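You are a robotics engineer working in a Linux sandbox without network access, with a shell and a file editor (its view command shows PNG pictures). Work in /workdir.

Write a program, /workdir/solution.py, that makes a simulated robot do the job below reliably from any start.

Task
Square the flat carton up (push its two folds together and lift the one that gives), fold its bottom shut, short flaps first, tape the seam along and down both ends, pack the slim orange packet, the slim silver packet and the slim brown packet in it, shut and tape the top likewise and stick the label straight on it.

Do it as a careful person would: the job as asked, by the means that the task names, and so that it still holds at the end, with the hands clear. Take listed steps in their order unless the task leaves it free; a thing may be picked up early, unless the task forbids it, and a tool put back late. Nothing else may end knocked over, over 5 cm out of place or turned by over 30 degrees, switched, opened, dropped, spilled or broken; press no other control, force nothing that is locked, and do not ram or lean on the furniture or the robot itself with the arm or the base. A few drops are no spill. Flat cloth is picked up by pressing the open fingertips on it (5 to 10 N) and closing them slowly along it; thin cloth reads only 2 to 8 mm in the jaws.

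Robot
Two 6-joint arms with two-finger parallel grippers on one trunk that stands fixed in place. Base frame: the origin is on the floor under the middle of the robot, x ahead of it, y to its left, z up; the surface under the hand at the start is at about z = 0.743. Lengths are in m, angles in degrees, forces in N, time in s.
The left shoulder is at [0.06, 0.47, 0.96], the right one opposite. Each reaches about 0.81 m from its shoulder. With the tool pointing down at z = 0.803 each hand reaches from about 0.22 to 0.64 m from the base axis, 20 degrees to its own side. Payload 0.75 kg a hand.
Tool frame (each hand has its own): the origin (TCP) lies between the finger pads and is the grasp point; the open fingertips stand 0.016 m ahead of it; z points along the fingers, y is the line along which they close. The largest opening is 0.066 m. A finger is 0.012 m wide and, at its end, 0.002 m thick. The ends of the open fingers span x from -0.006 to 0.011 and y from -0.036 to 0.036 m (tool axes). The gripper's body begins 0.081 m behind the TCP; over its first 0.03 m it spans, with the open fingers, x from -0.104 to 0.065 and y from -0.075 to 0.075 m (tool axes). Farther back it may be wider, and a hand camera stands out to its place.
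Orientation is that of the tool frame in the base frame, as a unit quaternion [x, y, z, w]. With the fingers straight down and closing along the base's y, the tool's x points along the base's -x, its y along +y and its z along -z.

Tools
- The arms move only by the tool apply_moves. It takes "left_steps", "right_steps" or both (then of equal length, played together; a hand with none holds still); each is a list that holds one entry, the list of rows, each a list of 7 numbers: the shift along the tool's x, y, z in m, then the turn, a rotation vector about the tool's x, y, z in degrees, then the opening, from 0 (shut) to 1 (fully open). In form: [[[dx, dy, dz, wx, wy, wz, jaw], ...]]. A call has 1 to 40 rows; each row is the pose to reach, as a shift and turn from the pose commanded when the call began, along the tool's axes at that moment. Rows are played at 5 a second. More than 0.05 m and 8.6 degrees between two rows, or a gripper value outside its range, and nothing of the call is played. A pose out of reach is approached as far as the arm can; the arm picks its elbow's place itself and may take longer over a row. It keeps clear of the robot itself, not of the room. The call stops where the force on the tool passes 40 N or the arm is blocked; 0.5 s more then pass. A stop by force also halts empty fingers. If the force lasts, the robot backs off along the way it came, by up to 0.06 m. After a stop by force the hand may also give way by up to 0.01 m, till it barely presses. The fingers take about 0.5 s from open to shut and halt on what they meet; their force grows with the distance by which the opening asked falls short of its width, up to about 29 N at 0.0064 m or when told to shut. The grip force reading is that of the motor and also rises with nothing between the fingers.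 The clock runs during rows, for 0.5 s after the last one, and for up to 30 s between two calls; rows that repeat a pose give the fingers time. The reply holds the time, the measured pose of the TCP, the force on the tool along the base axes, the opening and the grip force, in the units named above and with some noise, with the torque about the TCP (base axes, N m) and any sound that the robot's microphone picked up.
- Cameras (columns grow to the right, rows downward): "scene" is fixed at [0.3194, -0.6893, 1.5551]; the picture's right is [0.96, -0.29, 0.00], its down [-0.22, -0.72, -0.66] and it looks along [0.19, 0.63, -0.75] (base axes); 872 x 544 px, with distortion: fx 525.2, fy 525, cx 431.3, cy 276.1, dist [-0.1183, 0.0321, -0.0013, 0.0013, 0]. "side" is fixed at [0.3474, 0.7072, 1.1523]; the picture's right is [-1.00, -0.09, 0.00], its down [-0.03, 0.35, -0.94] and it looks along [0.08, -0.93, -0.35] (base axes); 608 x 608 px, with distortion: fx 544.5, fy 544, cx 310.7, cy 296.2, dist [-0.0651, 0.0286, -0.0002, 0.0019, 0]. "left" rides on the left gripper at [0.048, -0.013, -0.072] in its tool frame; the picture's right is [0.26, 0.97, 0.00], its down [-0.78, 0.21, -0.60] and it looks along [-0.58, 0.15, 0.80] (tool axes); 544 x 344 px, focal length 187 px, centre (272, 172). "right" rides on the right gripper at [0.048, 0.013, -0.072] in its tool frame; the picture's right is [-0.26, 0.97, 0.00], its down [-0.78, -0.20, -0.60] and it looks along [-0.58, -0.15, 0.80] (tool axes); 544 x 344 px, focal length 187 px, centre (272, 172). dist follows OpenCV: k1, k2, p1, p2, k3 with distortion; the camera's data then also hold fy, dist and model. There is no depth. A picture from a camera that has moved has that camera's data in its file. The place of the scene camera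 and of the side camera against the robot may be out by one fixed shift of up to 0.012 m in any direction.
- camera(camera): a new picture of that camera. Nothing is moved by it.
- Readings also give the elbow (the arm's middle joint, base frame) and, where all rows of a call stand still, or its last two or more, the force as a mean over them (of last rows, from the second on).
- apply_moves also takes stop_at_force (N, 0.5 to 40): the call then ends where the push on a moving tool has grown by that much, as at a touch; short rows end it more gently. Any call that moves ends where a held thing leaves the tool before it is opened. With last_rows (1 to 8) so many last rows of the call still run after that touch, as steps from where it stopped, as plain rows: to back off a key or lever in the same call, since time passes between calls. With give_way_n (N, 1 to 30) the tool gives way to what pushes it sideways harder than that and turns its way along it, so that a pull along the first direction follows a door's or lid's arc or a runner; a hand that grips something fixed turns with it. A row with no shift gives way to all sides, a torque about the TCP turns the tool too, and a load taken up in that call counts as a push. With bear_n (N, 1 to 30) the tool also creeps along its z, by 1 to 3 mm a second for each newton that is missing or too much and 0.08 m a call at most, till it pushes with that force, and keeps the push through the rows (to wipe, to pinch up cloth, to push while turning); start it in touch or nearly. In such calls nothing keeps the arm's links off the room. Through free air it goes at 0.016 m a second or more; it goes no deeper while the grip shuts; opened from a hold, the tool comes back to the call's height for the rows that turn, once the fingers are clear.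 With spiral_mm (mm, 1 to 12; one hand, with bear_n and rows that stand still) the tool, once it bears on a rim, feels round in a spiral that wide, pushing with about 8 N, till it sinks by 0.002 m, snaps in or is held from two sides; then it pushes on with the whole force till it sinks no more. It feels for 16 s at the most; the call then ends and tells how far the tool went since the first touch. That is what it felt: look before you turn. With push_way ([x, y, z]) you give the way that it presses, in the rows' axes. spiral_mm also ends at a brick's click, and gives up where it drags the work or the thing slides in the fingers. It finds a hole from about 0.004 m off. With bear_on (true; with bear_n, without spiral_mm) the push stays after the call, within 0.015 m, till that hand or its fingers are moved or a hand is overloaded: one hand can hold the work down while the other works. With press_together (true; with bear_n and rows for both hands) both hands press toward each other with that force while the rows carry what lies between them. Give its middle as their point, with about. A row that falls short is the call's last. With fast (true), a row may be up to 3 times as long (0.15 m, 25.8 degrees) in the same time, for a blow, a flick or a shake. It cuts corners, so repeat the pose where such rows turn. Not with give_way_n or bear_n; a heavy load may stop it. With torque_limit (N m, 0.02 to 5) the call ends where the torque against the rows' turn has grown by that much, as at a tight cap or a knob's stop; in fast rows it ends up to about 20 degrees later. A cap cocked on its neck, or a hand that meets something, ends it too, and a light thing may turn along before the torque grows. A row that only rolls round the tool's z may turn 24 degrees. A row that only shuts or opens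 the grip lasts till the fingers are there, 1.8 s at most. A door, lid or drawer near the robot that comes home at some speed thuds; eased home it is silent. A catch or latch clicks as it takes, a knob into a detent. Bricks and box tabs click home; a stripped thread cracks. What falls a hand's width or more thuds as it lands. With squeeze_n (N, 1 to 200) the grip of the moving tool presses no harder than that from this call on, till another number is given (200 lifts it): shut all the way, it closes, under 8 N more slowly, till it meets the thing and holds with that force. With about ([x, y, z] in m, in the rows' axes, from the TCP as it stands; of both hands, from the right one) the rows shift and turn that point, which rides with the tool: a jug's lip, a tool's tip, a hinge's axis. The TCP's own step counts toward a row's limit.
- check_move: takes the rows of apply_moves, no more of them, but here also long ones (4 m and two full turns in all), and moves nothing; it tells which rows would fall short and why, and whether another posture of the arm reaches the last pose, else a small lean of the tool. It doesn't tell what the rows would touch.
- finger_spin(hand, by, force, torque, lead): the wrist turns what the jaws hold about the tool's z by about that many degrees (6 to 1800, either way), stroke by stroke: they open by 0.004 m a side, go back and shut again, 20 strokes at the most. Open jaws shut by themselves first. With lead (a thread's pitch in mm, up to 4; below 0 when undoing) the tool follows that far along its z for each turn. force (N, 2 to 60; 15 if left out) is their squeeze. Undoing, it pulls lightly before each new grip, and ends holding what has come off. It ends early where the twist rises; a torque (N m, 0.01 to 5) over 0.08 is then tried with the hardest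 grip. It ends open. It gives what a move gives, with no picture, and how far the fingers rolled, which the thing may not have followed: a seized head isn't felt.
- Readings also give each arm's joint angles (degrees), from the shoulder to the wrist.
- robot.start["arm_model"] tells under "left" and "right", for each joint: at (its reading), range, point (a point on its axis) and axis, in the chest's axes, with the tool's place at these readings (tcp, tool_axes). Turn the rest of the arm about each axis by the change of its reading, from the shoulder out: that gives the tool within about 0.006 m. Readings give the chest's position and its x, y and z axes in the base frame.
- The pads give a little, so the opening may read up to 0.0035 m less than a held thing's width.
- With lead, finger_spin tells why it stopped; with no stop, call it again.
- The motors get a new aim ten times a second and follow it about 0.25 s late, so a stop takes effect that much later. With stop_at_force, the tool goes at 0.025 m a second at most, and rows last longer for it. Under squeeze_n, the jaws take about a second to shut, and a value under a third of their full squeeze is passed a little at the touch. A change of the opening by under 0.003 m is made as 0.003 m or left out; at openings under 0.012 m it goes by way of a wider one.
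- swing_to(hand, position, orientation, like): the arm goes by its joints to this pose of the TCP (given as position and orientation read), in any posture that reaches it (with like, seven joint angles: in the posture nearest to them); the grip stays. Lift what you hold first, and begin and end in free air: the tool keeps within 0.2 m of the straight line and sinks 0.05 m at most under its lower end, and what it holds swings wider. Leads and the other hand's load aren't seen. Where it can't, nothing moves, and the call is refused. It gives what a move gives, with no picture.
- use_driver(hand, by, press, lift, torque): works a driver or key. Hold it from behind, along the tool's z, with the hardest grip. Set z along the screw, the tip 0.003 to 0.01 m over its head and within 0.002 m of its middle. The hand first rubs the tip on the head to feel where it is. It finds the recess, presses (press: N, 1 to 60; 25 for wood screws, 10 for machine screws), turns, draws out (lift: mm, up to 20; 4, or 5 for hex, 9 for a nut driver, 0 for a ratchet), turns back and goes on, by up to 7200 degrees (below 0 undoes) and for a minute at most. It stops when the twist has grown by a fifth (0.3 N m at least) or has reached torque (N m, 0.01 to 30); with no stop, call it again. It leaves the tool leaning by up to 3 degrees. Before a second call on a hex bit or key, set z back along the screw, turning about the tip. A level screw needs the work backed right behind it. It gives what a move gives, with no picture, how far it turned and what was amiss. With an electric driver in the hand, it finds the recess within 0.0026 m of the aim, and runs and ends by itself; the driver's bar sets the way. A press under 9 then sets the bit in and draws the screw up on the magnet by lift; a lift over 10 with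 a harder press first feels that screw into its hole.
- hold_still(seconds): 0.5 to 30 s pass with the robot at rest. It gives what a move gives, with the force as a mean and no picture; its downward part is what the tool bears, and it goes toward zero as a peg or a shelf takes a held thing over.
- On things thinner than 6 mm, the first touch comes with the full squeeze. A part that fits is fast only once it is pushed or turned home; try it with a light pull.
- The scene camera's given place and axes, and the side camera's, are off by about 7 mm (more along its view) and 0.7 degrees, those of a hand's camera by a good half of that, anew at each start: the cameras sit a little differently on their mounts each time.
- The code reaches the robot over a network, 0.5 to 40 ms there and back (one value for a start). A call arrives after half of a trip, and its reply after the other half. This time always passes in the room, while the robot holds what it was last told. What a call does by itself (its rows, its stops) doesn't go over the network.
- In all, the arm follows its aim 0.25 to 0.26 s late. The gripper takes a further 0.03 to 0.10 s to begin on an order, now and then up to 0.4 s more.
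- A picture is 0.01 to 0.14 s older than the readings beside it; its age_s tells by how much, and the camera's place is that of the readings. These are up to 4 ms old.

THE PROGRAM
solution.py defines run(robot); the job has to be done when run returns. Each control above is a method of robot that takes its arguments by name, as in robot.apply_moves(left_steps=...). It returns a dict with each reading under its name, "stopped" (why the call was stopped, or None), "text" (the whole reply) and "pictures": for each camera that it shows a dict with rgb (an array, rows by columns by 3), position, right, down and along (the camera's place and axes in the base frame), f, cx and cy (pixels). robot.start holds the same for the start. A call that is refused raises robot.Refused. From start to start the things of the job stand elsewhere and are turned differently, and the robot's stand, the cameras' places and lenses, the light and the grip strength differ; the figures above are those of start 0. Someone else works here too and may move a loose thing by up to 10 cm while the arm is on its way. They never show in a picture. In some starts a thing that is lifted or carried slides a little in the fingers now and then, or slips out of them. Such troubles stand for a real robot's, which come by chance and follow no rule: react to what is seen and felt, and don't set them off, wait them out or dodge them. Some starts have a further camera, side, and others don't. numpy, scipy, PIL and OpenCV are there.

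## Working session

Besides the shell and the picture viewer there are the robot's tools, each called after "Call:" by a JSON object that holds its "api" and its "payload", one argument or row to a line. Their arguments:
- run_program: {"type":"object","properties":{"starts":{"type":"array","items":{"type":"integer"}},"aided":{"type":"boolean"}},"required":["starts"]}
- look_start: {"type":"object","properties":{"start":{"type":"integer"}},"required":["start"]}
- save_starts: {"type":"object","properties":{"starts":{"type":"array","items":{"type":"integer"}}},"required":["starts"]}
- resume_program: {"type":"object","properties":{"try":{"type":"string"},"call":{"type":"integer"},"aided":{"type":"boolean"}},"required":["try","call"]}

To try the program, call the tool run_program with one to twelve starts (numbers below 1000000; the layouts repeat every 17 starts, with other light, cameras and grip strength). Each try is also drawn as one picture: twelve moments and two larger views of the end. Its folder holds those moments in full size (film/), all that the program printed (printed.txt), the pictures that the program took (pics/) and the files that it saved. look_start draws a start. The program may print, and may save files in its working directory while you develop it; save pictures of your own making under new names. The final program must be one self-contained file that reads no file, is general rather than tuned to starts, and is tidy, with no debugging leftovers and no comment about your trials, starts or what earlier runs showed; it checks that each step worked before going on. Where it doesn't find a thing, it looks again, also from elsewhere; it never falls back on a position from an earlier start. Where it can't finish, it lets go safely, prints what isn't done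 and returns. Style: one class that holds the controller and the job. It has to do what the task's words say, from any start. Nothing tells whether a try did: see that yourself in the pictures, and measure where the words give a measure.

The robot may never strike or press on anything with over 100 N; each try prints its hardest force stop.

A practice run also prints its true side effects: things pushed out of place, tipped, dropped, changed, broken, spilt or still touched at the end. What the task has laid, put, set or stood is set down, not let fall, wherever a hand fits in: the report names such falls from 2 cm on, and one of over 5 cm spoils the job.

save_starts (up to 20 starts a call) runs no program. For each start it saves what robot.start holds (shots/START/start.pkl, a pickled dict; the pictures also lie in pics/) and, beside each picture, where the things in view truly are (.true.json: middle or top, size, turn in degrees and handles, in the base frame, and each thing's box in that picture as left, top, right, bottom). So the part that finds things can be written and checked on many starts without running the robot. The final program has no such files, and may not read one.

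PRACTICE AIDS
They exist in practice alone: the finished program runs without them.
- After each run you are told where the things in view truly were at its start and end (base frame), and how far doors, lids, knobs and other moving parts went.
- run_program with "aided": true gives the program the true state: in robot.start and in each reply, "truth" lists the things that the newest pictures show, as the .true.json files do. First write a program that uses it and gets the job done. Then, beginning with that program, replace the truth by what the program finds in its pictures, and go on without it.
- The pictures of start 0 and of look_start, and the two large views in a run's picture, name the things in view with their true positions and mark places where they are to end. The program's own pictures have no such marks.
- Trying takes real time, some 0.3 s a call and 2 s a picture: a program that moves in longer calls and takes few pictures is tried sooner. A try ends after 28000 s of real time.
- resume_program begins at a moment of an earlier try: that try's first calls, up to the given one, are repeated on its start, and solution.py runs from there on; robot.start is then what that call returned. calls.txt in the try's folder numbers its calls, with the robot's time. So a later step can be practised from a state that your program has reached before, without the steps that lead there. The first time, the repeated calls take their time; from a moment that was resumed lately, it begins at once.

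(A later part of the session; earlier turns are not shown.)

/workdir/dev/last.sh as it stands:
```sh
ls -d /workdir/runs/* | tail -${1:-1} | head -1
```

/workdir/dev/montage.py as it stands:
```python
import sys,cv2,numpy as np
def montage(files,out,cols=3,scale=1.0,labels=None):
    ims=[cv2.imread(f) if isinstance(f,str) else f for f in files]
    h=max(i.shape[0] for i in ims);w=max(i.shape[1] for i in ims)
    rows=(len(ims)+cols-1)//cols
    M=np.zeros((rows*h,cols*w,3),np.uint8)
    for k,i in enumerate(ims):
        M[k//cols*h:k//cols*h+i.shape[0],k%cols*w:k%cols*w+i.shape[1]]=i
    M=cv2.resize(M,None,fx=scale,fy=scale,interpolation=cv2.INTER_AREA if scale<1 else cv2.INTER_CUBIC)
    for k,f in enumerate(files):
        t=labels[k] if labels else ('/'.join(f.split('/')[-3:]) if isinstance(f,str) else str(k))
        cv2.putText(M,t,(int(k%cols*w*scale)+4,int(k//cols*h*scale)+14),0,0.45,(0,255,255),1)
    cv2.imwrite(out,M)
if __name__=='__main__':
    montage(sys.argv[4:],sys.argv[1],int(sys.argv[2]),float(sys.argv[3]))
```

```bash
cd /workdir; R=$(dev/last.sh); echo $R; cat $R/out.txt | grep -v "^{" | cut -c1-220; ls $R/*.png | xargs -n1 basename | tr '\n' ' '; python3 dev/montage.py v/a.png 3 1.1 runs/007_start10/p00[35]*.png $(ls $R/p*_right_*.png $R/p*_left_*.png)
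```

```text
/workdir/runs/008_start10
2  r p 0.648,-0.410,0.833 e 0,-5,3 r 0.1,-0.0,-0.3 F 1,0,1 w 66.0 q 4,51,52,4,68,10
5  r p 0.638,-0.361,0.838 e 0,4,3 r -0.1,-0.2,0.3 F 1,0,1 w 66.0 q 15,55,46,-15,76,23
8  r p 0.448,-0.424,0.846 e -0,1,1 r 0.2,0.1,0.1 F 2,0,1 w 66.0 q 4,26,96,6,72,8
13  l p 0.398,0.132,0.778 e 0,1,-1 r 0.3,0.2,0.2 F -2,2,2 w 0.0 q 38,32,108,49,25,4
13  r p 0.454,-0.268,0.801 e 0,-1,1 r 0.2,-0.2,-0.4 F 1,0,2 w 66.0 q 17,31,100,29,51,-1
14  l p 0.399,0.130,0.780 e 2,-2,1 r -0.5,-0.5,-0.1 F -0,1,1 w 0.0 q 38,32,108,51,25,1
14  r p 0.453,-0.268,0.799 e -0,-0,-1 r -0.2,0.4,0.4 F -3,-0,1 w 66.0 q 17,32,99,28,52,-1
15  l p 0.399,0.129,0.762 e 1,-2,2 r -0.7,-0.6,-0.2 F -1,0,1 w 0.0 q 38,35,108,56,24,-4
15  r p 0.453,-0.267,0.779 e -0,1,-0 r 0.0,-0.1,0.5 F 1,1,1 w 66.0 q 17,34,100,30,49,-3
CHECKPOINT 17  t 14.3
18  l p 0.399,0.130,0.759 e 1,2,-0 r -0.1,-0.1,-0.1 F -2,3,2 w 0.0 q 38,35,108,55,24,-3
18  r p 0.451,-0.259,0.781 e -1,-3,-2 r -0.4,0.4,0.2 F -2,-2,-1 w 66.0 q 18,34,99,29,50,-1
   carton [0.413, 0.001, 0.746] -82.0 0 bw=178 lw=2 rw=2
19  l p 0.399,0.129,0.759 e 1,4,-1 r -0.1,0.1,0.0 F -4,5,4 w 0.0 q 38,35,108,54,24,-2
19  r p 0.449,-0.251,0.786 e -2,-1,-1 r -0.5,0.4,0.7 F -1,-0,-2 w 66.0 q 19,34,98,28,50,0
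   carton [0.413, 0.0, 0.746] -82.0 0 bw=178 lw=2 rw=2
20  l p 0.400,0.124,0.759 e 1,2,-0 r -0.0,0.0,-0.1 F -2,2,1 w 0.0 q 38,36,107,53,24,-0
20  r p 0.449,-0.247,0.789 e -1,-1,-2 r -0.5,0.4,0.5 F -0,-0,-2 w 66.0 q 20,33,98,28,51,1
   carton [0.414, -0.004, 0.746] -82.0 0 bw=178 lw=2 rw=2
21  l p 0.401,0.123,0.759 e 1,4,-1 r 0.0,0.1,0.1 F -2,4,2 w 0.0 q 38,36,106,53,24,0
21  r p 0.449,-0.241,0.794 e -1,-0,-1 r -0.5,0.3,0.5 F -0,-0,-2 w 66.0 q 21,33,98,28,51,2
   carton [0.414, -0.006, 0.746] -82.0 0 bw=178 lw=2 rw=2
22  l p 0.402,0.120,0.760 e 3,4,0 r -0.0,0.0,0.3 F -3,4,3 w 0.0 q 39,36,106,52,24,1
22  r p 0.448,-0.236,0.797 e -1,0,-2 r -0.5,0.2,0.4 F -0,0,-1 w 66.0 q 21,33,97,28,51,3
   carton [0.415, -0.008, 0.746] -82.0 0 bw=178 lw=2 rw=2
23  l p 0.402,0.117,0.759 e 1,4,-1 r 0.1,0.1,0.2 F -2,4,2 w 0.0 q 39,36,105,52,24,2
23  r p 0.448,-0.231,0.801 e -1,0,-2 r -0.4,0.2,0.4 F -0,0,-1 w 66.0 q 22,32,97,28,52,4
   carton [0.415, -0.012, 0.746] -82.0 0 bw=178 lw=2 rw=2
24  l p 0.403,0.114,0.760 e 2,3,0 r 0.0,-0.1,0.1 F -3,4,3 w 0.0 q 39,36,105,51,24,3
24  r p 0.448,-0.226,0.806 e -0,-0,-1 r -0.5,0.1,0.3 F -0,-1,-2 w 66.0 q 22,32,96,27,52,5
   carton [0.415, -0.015, 0.746] -82.0 0 bw=178 lw=2 rw=2
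25  l p 0.403,0.111,0.759 e 2,3,0 r 0.0,0.0,0.2 F -3,4,3 w 0.0 q 40,37,104,50,24,4
25  r p 0.446,-0.221,0.810 e -0,-0,-1 r -0.4,0.1,0.2 F -0,1,-2 w 66.0 q 23,32,96,27,53,6
   carton [0.416, -0.018, 0.746] -82.0 0 bw=178 lw=2 rw=2
CHECKPOINT 25  t 20.3
26 30 l p 0.397,0.127,0.759 e -1,-0,-0 r -0.6,0.1,0.0 F 3,-2,-2 w 0.0 q 38,35,108,56,24,-3
26 30 r p 0.448,-0.228,0.857 e -0,0,-2 r -0.3,0.2,0.4 F 0,0,-2 w 66.0 q 21,26,95,30,59,4
   carton [0.416, -0.019, 0.746] -82.0 0 bw=178 lw=2 rw=2
27 60 l p 0.397,0.127,0.759 e -1,-0,-0 r -0.6,0.1,0.0 F 2,-1,-2 w 0.0 q 38,35,108,56,24,-3
27 60 r p 0.440,-0.171,0.925 e 0,0,0 r -0.3,0.1,0.2 F -1,-0,-2 w 66.0 q 24,23,90,39,65,6
   carton [0.416, -0.019, 0.746] -82.0 0 bw=178 lw=2 rw=2
28 81 l p 0.397,0.127,0.759 e -1,-0,-0 r -0.6,0.1,0.0 F 3,-2,-2 w 0.0 q 38,35,108,56,24,-3
28 81 r p 0.433,-0.117,0.948 e 1,1,-0 r -0.1,0.4,-0.2 F -2,-2,0 w 66.0 q 28,25,86,47,64,7
   carton [0.416, -0.019, 0.746] -82.0 0 bw=178 lw=2 rw=2
29 96 l p 0.397,0.127,0.759 e -1,-0,-0 r -0.6,0.1,0.0 F 3,-3,-2 w 0.0 q 38,35,108,56,24,-3
29 96 r p 0.426,-0.075,0.949 e -1,1,-1 r -0.1,0.1,0.3 F -3,-2,-1 w 66.0 q 31,27,84,53,61,6
   carton [0.416, -0.019, 0.746] -82.0 0 bw=178 lw=2 rw=2
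CHECKPOINT 32  t 28.3
33 90 r p 0.430,-0.101,0.950 e -0,1,-2 r -0.3,0.0,0.5 F 4,3,-1 w 66.0 q 29,25,86,51,63,5
   carton [0.416, -0.019, 0.746] -82.0 0 bw=178 lw=2 rw=2
34 80 r p 0.435,-0.128,0.947 e 0,1,-0 r -0.2,0.0,0.6 F 5,2,-1 w 66.0 q 26,24,87,47,65,5
   carton [0.416, -0.019, 0.746] -82.0 0 bw=178 lw=2 rw=2
35 70 r p 0.437,-0.154,0.938 e -1,2,-1 r -0.2,0.3,0.7 F 4,2,-1 w 66.0 q 25,23,88,43,66,5
   carton [0.416, -0.019, 0.746] -82.0 0 bw=178 lw=2 rw=2
36 60 r p 0.441,-0.180,0.924 e 0,0,-2 r -0.3,-0.0,0.7 F 4,2,-1 w 66.0 q 23,23,90,40,65,4
   carton [0.416, -0.019, 0.746] -82.0 0 bw=178 lw=2 rw=2
37 50 r p 0.445,-0.201,0.907 e 1,1,-0 r -0.3,0.0,0.6 F 1,1,2 w 66.0 q 21,23,92,36,64,4
   carton [0.416, -0.019, 0.746] -82.0 0 bw=178 lw=2 rw=2
   carton [0.416, -0.019, 0.746] -82.0 0 bw=178 lw=2 rw=2
CHECKPOINT 39  t 39.5
film.png p003_right_.png p006_right_.png p009_right_.png p016_left_.png p017_right_.png p030_scene_.png p031_right_.png p032_left_.png p039_scene_.png 
```

View /workdir/v/a.png

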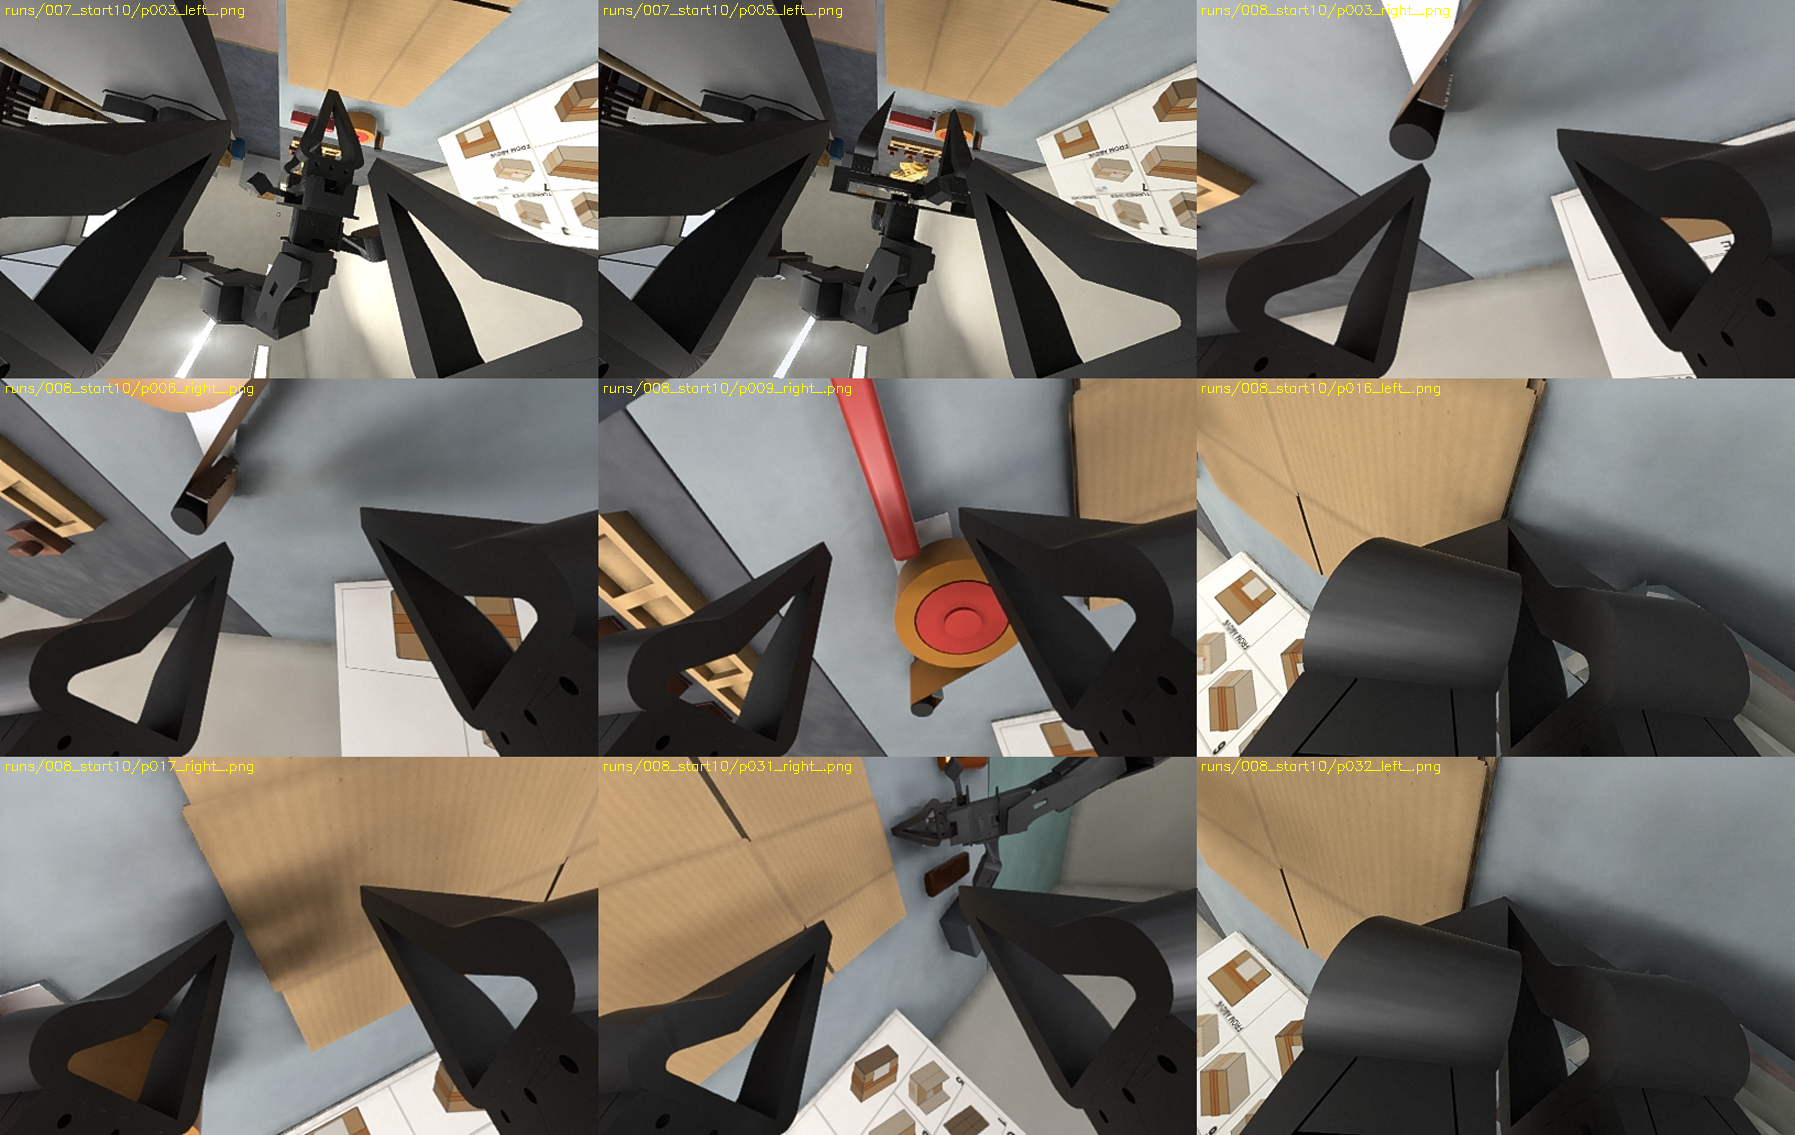

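```bash
cd /workdir && ls dev runs && cat solution.py && cat dev/core.py
```

```text
dev:
__pycache__
cal.pkl
camfits.pkl
core.py
core2.py
crop.py
dry.py
exp.py
fit_cam.py
fit_cam2.py
fit_cam3.py
fit_cam4.py
fit_servo.py
last.sh
montage.py
t1.py
tools.py

runs:
002_start0
003_start10
004_start10
005_start10
006_start10
006_start15
006_start7
007_start10
008_start10
import sys, traceback
def run(robot):
    sys.path.insert(0,'/workdir/dev')
    src=open('/workdir/dev/exp.py').read()
    open('exp_used.py','w').write(src)
    g={}
    out=sys.stdout; sys.stdout=open('out.txt','w',buffering=1)
    try:
        exec(compile(src,'exp.py','exec'),g)
        g['run'](robot)
    except Exception:
        print(traceback.format_exc()); print(traceback.format_exc()[-700:],file=out)
    sys.stdout=out
import numpy as np, pickle, os, re, time, cv2
from scipy.spatial.transform import Rotation as Rot
np.set_printoptions(precision=4,suppress=True,linewidth=200)
HANDS=('left','right')
def unit(v): v=np.asarray(v,float); return v/np.linalg.norm(v)
def pose(p=(0,0,0),R=np.eye(3)):
    T=np.eye(4); T[:3,:3]=R; T[:3,3]=p; return T
def rot(axis,deg):
    if isinstance(axis,str): axis=np.eye(3)['xyz'.index(axis)]
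    return Rot.from_rotvec(unit(axis)*np.radians(deg)).as_matrix()
def turn(axis,deg): return pose(R=rot(axis,deg))
def shift(x=0,y=0,z=0): return pose((x,y,z))
def inv(T): return pose(-T[:3,:3].T@T[:3,3],T[:3,:3].T)
def at(T,p): return np.asarray(p,float)@T[:3,:3].T+T[:3,3]
def aim(z,x=None,y=None):
    z=unit(z)
    if x is not None:
        y=unit(np.cross(z,x)); x=np.cross(y,z)
    else:
        x=unit(np.cross(y,z)); y=np.cross(z,x)
    return np.stack([x,y,z],1)
def gap(A,B):
    return np.linalg.norm(A[:3,3]-B[:3,3]),np.degrees(Rot.from_matrix(A[:3,:3].T@B[:3,:3]).magnitude())
def blend(A,B,s):
    rv=Rot.from_matrix(A[:3,:3].T@B[:3,:3]).as_rotvec()
    return pose(A[:3,3]*(1-s)+B[:3,3]*s,A[:3,:3]@Rot.from_rotvec(rv*s).as_matrix())
UP,FORE,HAND,CROOK=0.3059,0.300,0.1998,11.23
LO=np.array([-175,-104,2,-175,-105,-175.]);HI=np.array([175,70,178,175,126,175.])
def sgn(h): return np.array([-1,1,1,-1,1,-1.]) if h=='left' else np.ones(6)
def shoulder(h): return np.array([0.06,0.47 if h=='left' else -0.47,0.96])
def chain(h,q):
    q=np.asarray(q)*sgn(h)
    R=rot('z',q[0]); e=shoulder(h)+R@rot('y',q[1]+CROOK)[:,2]*UP
    R=R@rot('y',q[1]+q[2]); w=e+R[:,2]*FORE
    R=R@rot('z',q[3])@rot('y',q[4])@rot('z',q[5])
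    return e,w,pose(w+R[:,2]*HAND,R)
def fk(h,q): return chain(h,q)[2]
def ik_all(h,T):
    w=T[:3,3]-T[:3,2]*HAND-shoulder(h); d=np.linalg.norm(w)
    if d>UP+FORE-0.003: return []
    q1=np.degrees(np.arctan2(w[1],w[0]))
    bend=180-np.degrees(np.arccos((UP**2+FORE**2-d*d)/(2*UP*FORE)))
    q2=np.degrees(np.arctan2(np.hypot(w[0],w[1]),w[2])-np.arccos((UP**2+d*d-FORE**2)/(2*UP*d)))-CROOK
    q3=bend+CROOK
    M=(rot('z',q1)@rot('y',q2+q3)).T@T[:3,:3]
    b=np.degrees(np.arccos(np.clip(M[2,2],-1,1))); a=np.degrees(np.arctan2(M[1,2],M[0,2])); c=np.degrees(np.arctan2(M[2,1],-M[2,0]))
    out=[]
    for s in((a,b,c),(a+180,-b,c+180)):
        q=((np.array([q1,q2,q3,*s])+180)%360-180)*sgn(h)
        if np.all(q>LO) and np.all(q<HI): out.append(q)
    return out
def ik(h,T,near):
    c=ik_all(h,T)
    return min(c,key=lambda q:np.abs(q-near).sum()) if c else None
class Bot:
    def __init__(s,robot,state=None):
        s.robot=robot; s.r=robot.start; s.n=0; s.log=[]
        s.cmd={h:s.read(h) for h in HANDS}; s.jaw={h:1.0 for h in HANDS}; s.T={}; s.m={}
        if state:
            d=pickle.load(open(state,'rb')); s.__dict__.update(d)
        s.note(s.r)
    def note(s,r):
        for t in r.get('truth') or []: s.T[t['name']]=t
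    def save(s,tag=''):
        pickle.dump({k:getattr(s,k) for k in('cmd','jaw','n','T','m')},open(f'state_{s.n}.pkl','wb')); print('CHECKPOINT',s.n,tag,'t',s.r['time_s'])
        pickle.dump(s.log,open('log.pkl','wb'))
    def call(s,name,**kw):
        s.n+=1
        r=getattr(s.robot,name)(**kw); s.note(r)
        if 'left_position' in r: s.r=r
        for l in r['text'].split('\n'):
            if not re.match(r'(left_|right_|chest|time_s|taken|(left|right) joints allow)',l): print('   >>',s.n,l)
        return r
    def read(s,h): return pose(s.r[h+'_position'],Rot.from_quat(s.r[h+'_orientation']).as_matrix())
    def q(s,h): return np.delete(np.array(s.r[h+'_joint angles']),2)
    def force(s,h): return np.array(s.r.get(h+'_mean force',s.r[h+'_wrist_force']))
    def rep(s,tag='',hands=HANDS):
        for h in ([hands] if isinstance(hands,str) else hands):
            M=s.read(h); e=np.degrees(Rot.from_matrix(M[:3,:3]@s.cmd[h][:3,:3].T).as_rotvec())
            print(f'{s.n} {tag} {h[0]} p{M[:3,3].round(3)} err{((M[:3,3]-s.cmd[h][:3,3])*1000).round(0)} {e.round(1)} F{s.force(h).round(1)} w{s.r[h+"_gripper_width"]} g{s.r[h+"_gripper_force"]} q{s.q(h).round(0)}')
    def play(s,left=None,right=None,jaw=None,**kw):
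        P={h:list(p) for h,p in(('left',left),('right',right)) if p is not None}
        n=max(map(len,P.values()))
        for h in P:
            P[h]+=[P[h][-1]]*(n-len(P[h]))
            if jaw is not None: s.jaw[h]=jaw[h] if isinstance(jaw,dict) else jaw
        for i in range(0,n,40):
            a={}
            for h in P:
                I=inv(s.cmd[h]); rows=[]
                for T in P[h][i:i+40]:
                    D=I@T; rows.append([float(x) for x in(*D[:3,3],*Rot.from_matrix(D[:3,:3]).as_rotvec(degrees=True),s.jaw[h])])
                a[h+'_steps']=[rows]
            r=s.call('apply_moves',**a,**kw)
            if r['stopped']:
                m=re.search(r'row (\d+)',r['text']); k=int(m.group(1))-1 if m else 0
                for h in P:
                    seg=[s.cmd[h]]+P[h][i:i+40]; A,B=seg[k],seg[k+1]; d=B[:3,3]-A[:3,3]
                    t=(s.read(h)[:3,3]-A[:3,3])@d/(d@d) if d@d>1e-10 else 1
                    s.cmd[h]=blend(A,B,np.clip(t,0,1)); s.cmd[h][:3,3]=A[:3,3]+d*t
                if 'is now the measured one' in r['text']:
                    for h in HANDS: s.cmd[h]=s.read(h)
                return False
            for h in P: s.cmd[h]=P[h][i:i+40][-1]
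            s.log.append((s.n,{h:s.cmd[h].copy() for h in HANDS},{k:v for k,v in r.items() if k not in('text','truth','pictures')}))
        return True
    def path(s,h,Ts,v=0.15,w=40,about=None):
        out=[]; A=s.cmd[h]; O=np.eye(4) if about is None else pose(about)
        for B in Ts:
            d,a=gap(A@O,B@O); d+=np.radians(a)*np.linalg.norm(O[:3,3])*0.7
            n=int(max(d/(v*0.2),a/(w*0.2)))+1
            out+=[blend(A@O,B@O,(k+1)/n)@inv(O) for k in range(n)]; A=B
        return out
    def go(s,left=None,right=None,v=0.15,w=40,about=None,**kw):
        P={h:s.path(h,T if isinstance(T,list) else [T],v,w,about) for h,T in(('left',left),('right',right)) if T is not None}
        return s.play(**P,**kw)
    def settle(s,n=1,**want):
        for _ in range(n):
            P={}
            for h,T in want.items():
                M=s.read(h); C=s.cmd[h]
                P[h]=pose(C[:3,3]+0.8*(T[:3,3]-M[:3,3]),Rot.from_rotvec(0.8*Rot.from_matrix(T[:3,:3]@M[:3,:3].T).as_rotvec()).as_matrix()@C[:3,:3])
            s.go(**P)
    def swing(s,h,T,near=None):
        q=ik(h,T,s.q(h) if near is None else np.array(near))
        if q is None: raise RuntimeError('no ik')
        r=s.call('swing_to',hand=h,position=T[:3,3].tolist(),orientation=Rot.from_matrix(T[:3,:3]).as_quat().tolist(),like=np.insert(q,2,0).tolist())
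        s.cmd[h]=T
    def grip(s,h,j,rows=1,**kw): return s.play(**{h:[s.cmd[h]]*rows},jaw=j,**kw)
    def hold(s,t=0.5): return s.call('hold_still',seconds=t)
    def pic(s,*cams,tag=''):
        for c in cams:
            p=s.call('camera',camera=c)['pictures'][c]
            import json
            f=f'p{s.n:03d}_{c}_{tag}'
            cv2.imwrite(f+'.png',p['rgb'][:,:,::-1])
            d={k:(v.tolist() if hasattr(v,'tolist') else v) for k,v in p.items() if k!='rgb'}
            d['tcp']={h:s.read(h).tolist() for h in HANDS}; d['q']={h:s.q(h).tolist() for h in HANDS}; d['width']={h:s.r[h+'_gripper_width'] for h in HANDS}; d['truth']=s.T
            json.dump(d,open(f+'.json','w'))
        return p
    def carton(s):
        t=s.T['flat carton']
        print('   carton',t['centre'],t['yaw'],t['tilt'],' '.join(''.join(w[0] for w in k.split()[2:4])+'=%g'%v['now'] for k,v in sorted(s.T.items()) if 'now' in v and 'carton' in k and abs(v['now'])>0.05))
```

```bash
cd /workdir && cat dev/core2.py && cat dev/exp.py && cat dev/dry.py
```

```text
from core import *
from fit_servo import grav,frames
Z=np.array([0,0,1.])
FRIC=np.array([.2,.68,.47,.24,.18,.35])
SAG=np.array([[0,0,0,0],[3.3,1.7,1.0,0.2],[0,1.7,0.7,0],[0,0,2.5,1.3],[0,0,1.6,0.6],[0,0,0,-0.8]])
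def sag(h,q): return (grav(h,q)*SAG).sum(1)
def mount(x): return pose(x[6:9]*0.001,Rot.from_rotvec(x[9:12],degrees=True).as_matrix())
class Bot2(Bot):
    KEEP=('cmd','jaw','n','T','m','cal','goal','qg','dirn','bias')
    def __init__(s,robot,start=None,state=None):
        if start is not None:
            C=pickle.load(open('/workdir/dev/cal.pkl','rb')); s.cal={h:C[start,h] for h in HANDS}
        Bot.__init__(s,robot,state and '/workdir/runs/%s/state_%d.pkl'%state)
        if not state:
            s.qg={h:s.q(h)+s.cal[h][:6] for h in HANDS}; s.goal={h:s.true(h) for h in HANDS}
            s.dirn={h:np.zeros(6) for h in HANDS}; s.bias={h:np.zeros(6) for h in HANDS}
    def save(s,tag=''):
        pickle.dump({k:getattr(s,k) for k in s.KEEP},open(f'state_{s.n}.pkl','wb')); print('CHECKPOINT',s.n,tag,'t',s.r['time_s'])
    def tfk(s,h,q): return pose(s.cal[h][12:]*0.001)@fk(h,q)
    def tik(s,h,T,near=None): return ik(h,pose(-s.cal[h][12:]*0.001)@T,s.qg[h] if near is None else np.array(near))
    def true(s,h): return s.tfk(h,s.q(h)+s.cal[h][:6])
    def rep(s,tag='',hands=HANDS):
        for h in ([hands] if isinstance(hands,str) else hands):
            M=s.true(h); e=np.degrees(Rot.from_matrix(M[:3,:3]@s.goal[h][:3,:3].T).as_rotvec())
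            f=lambda a,k=0:','.join('%.*f'%(k,x) for x in a)
            print(f'{s.n} {tag} {h[0]} p {f(M[:3,3],3)} e {f((M[:3,3]-s.goal[h][:3,3])*1000)} r {f(e,1)} F {f(s.force(h))} w {s.r[h+"_gripper_width"]*1000:.1f} q {f(s.q(h))}')
    def order(s,h,q):
        s.dirn[h]=np.clip(s.dirn[h]+(q-s.qg[h])/0.15,-1,1); s.qg[h]=q
        return fk(h,q-s.cal[h][:6]-sag(h,q)+FRIC*s.dirn[h]+s.bias[h])
    def play(s,left=None,right=None,**kw):
        P={}
        for h,Ts in(('left',left),('right',right)):
            if Ts is None: continue
            P[h]=[]
            for T in Ts:
                q=s.tik(h,T)
                if q is None or np.abs(q-s.qg[h]).max()>40: raise RuntimeError(f'no ik {h} {T[:3,3]} {s.qg[h]} {q}')
                P[h].append(s.order(h,q))
            s.goal[h]=Ts[-1]
        ok=Bot.play(s,**P,**kw)
        if not ok:
            for h in HANDS:
                q=ik(h,s.cmd[h],s.q(h)); s.qg[h]=q+s.cal[h][:6]+sag(h,q)-FRIC*s.dirn[h]-s.bias[h]; s.goal[h]=s.tfk(h,s.qg[h])
        return ok
    def path(s,h,Ts,v=0.15,w=35,about=None):
        keep=s.cmd[h]; s.cmd[h]=s.goal[h]; out=Bot.path(s,h,Ts,v,min(w,35),about); s.cmd[h]=keep; return out
    def settle(s,*hands,n=1):
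        for _ in range(n):
            for h in hands:
                e=s.qg[h]-s.q(h)-s.cal[h][:6]; d=np.where(np.abs(e)>0.15,np.sign(e),s.dirn[h])
                s.bias[h]=s.bias[h]+np.where(np.abs(e)>0.1,e*0.9,0); s.dirn[h]=d
            s.play(**{h:[s.goal[h]] for h in hands})
    def swing(s,h,T,near=None):
        q=s.tik(h,T,near)
        if q is None: raise RuntimeError(f'no ik {h} {T[:3,3]}')
        C=s.order(h,q); s.goal[h]=T
        Bot.swing(s,h,C,q)
    def grip(s,h,j,rows=1,**kw): return s.play(**{h:[s.goal[h]]*rows},jaw=j,**kw)
    def pic(s,*cams,tag=''):
        import json
        for c in cams:
            p=Bot.pic(s,c,tag=tag); f=f'p{s.n:03d}_{c}_{tag}.json'; d=json.load(open(f)); d['raw']={k:d[k] for k in('position','right','down','along')}
            d['true']={h:s.true(h).tolist() for h in HANDS}
            if c in HANDS:
                C=pose(p['position'],Rot.from_matrix(np.stack([p['right'],p['down'],p['along']],1)).as_matrix())
                C=s.true(c)@inv(fk(c,s.q(c)))@C@mount(s.cal[c])
                d['position']=C[:3,3].tolist(); d['right'],d['down'],d['along']=C[:3,:3].T.tolist()
            json.dump(d,open(f,'w'))
from core2 import *
from fit_cam import flat_truth
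def run(robot):
    b=Bot2(robot,10); T=b.T
    F=flat_truth(T); c=F[:3,3]; u=F[:3,0]; v=F[:3,1]; b.m.update(F=F)
    g=np.array([0.498,-0.405,0.745])
    for p,z in(([0.15,0.0,0.085],[0.2,0,-1]),([0.14,0.04,0.09],[0.2,-0.3,-1]),([-0.05,-0.02,0.10],[-0.2,0,-1])):
        b.swing('right',pose(g+p+[0,0,0.05],aim(z,x=[-1,0,0]))); b.go(right=pose(g+p,aim(z,x=[-1,0,0]))); b.rep('','right'); b.pic('right'); print(T.get('red tape gun'))
    def tip(a,z,lean,y=0):
        d=-Z*np.cos(np.radians(lean))-u*np.sin(np.radians(lean))
        return pose(c+u*a+Z*z,aim(d,x=-v))@shift(-0.003,-y,-0.016)
    b.go(right=shift(0,0,0.05)@b.goal['right'])
    b.swing('right',tip(0.30,0.12,18,-0.033)); b.swing('left',tip(-0.135,0.10,-30))
    b.go(left=tip(-0.124,0.02,-30),right=tip(0.297,0.03,18,-0.033),jaw={'left':0,'right':1}); b.rep()
    b.settle('left','right'); b.rep()
    b.go(left=tip(-0.124,0.001,-30),right=tip(0.297,0.009,18,-0.033),v=0.04); b.rep()
    b.pic('left','right'); b.save()
    for k in range(1,9):
        b.go(left=tip(-0.124+k*0.003,0.001,-30),right=tip(0.290-k*0.005,0.009+k*0.004,18,-0.033),v=0.04); b.rep(); b.carton()
        if T['flat carton back wall']['now']<174: break
    b.save()
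    def arc(a,push): return tip(0.12+0.17*np.cos(np.radians(a))-push,0.003+0.17*np.sin(np.radians(a))-push*0.1,18+max(0,a-20)*0.35,-0.033)
    for a0,a1 in((12,30),(30,60),(60,81),(81,96)):
        b.go(left=tip(-0.12,0.001,-30),right=[arc(a,0.012) for a in np.arange(a0+3,a1+1,3)],v=0.06); b.rep(a1); b.carton()
    b.pic('scene','right','left'); b.save()
    for a in(90,80,70,60,50): b.go(right=arc(a,0.003),v=0.06); b.rep(a,'right'); b.carton()
    b.hold(5); b.pic('scene'); b.carton(); b.save()
"""kinematic dry run of dev/exp.py: dry.py START [state.pkl]"""
import sys,os,json,glob; sys.path.insert(0,'/workdir/dev')
from core import *
class Fake:
    class Refused(Exception): pass
    dry=True
    def __init__(s,start,state=None):
        s.start=pickle.load(open(f'/workdir/shots/{start%17}/start.pkl','rb')); T={}
        for f in glob.glob(f'/workdir/shots/{start%17}/pics/*.true.json'):
            for t in json.load(open(f))['things']: T[t['name']]=t
        s.q={h:np.delete(s.start[h+'_joint angles'],2) for h in HANDS}; s.cmd={h:fk(h,s.q[h]) for h in HANDS}; s.jaw={h:1 for h in HANDS}; s.t=0
        if state:
            d=pickle.load(open(state,'rb')); T=d['T']; s.cmd=dict(d['cmd']); s.q={h:ik(h,s.cmd[h],d['qg'][h]) for h in HANDS}
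        s.T=list(T.values()); s.pics=s.start['pictures']; s.start.update(s.reply()); s.start['pictures']=s.pics
    def reply(s):
        r=dict(stopped=None,text='time_s',time_s=round(s.t,1),truth=s.T,pictures={})
        for h in HANDS:
            r[h+'_position']=s.cmd[h][:3,3].tolist(); r[h+'_orientation']=Rot.from_matrix(s.cmd[h][:3,:3]).as_quat().tolist(); r[h+'_joint angles']=np.insert(s.q[h],2,0).tolist()
            r[h+'_wrist_force']=[0,0,0]; r[h+'_ft_torque']=[0,0,0]; r[h+'_gripper_width']=s.jaw[h]*0.066; r[h+'_gripper_force']=0
        return r
    def apply_moves(s,**kw):
        for h in HANDS:
            if h+'_steps' not in kw: continue
            A=P=s.cmd[h]; rows=kw[h+'_steps'][0]; assert len(rows)<=40
            for r in rows:
                T=A@pose(r[:3],Rot.from_rotvec(r[3:6],degrees=True).as_matrix()); d,a=gap(P,T); P=T
                if (d>0.05 or a>8.6) and not kw.get('fast'): raise s.Refused(f'row too long {d} {a}')
                q=ik(h,T,s.q[h])
                if q is None: raise s.Refused('cmd out of reach')
                s.q[h]=q; s.jaw[h]=r[6]
            s.cmd[h]=P
        s.t+=0.5+0.2*len(rows); return s.reply()
    def swing_to(s,hand,position,orientation,like):
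        s.cmd[hand]=pose(position,Rot.from_quat(orientation).as_matrix()); s.q[hand]=ik(hand,s.cmd[hand],np.delete(like,2)); s.t+=2; return s.reply()
    def hold_still(s,seconds): s.t+=seconds; return s.reply()
    def camera(s,camera): return dict(text='taken',stopped=None,pictures={camera:s.pics[camera]},truth=s.T)
if __name__=='__main__':
    src=open('/workdir/dev/exp.py').read()
    m=re.search(r"state=\('(\w+)',(\d+)\)",src)
    start=int(m.group(1).split('start')[1]) if m else int(re.search(r'Bot2\(robot,(\d+)',src).group(1))
    os.system('rm -rf /tmp/dry; mkdir -p /tmp/dry'); os.chdir('/tmp/dry')
    out=sys.stdout; sys.stdout=open('out.txt','w',buffering=1)
    g={}; exec(compile(src,'/workdir/dev/exp.py','exec'),g); f=Fake(start,m and f'/workdir/runs/{m.group(1)}/state_{m.group(2)}.pkl'); g['run'](f); print('dry ok',round(f.t),file=out)
```

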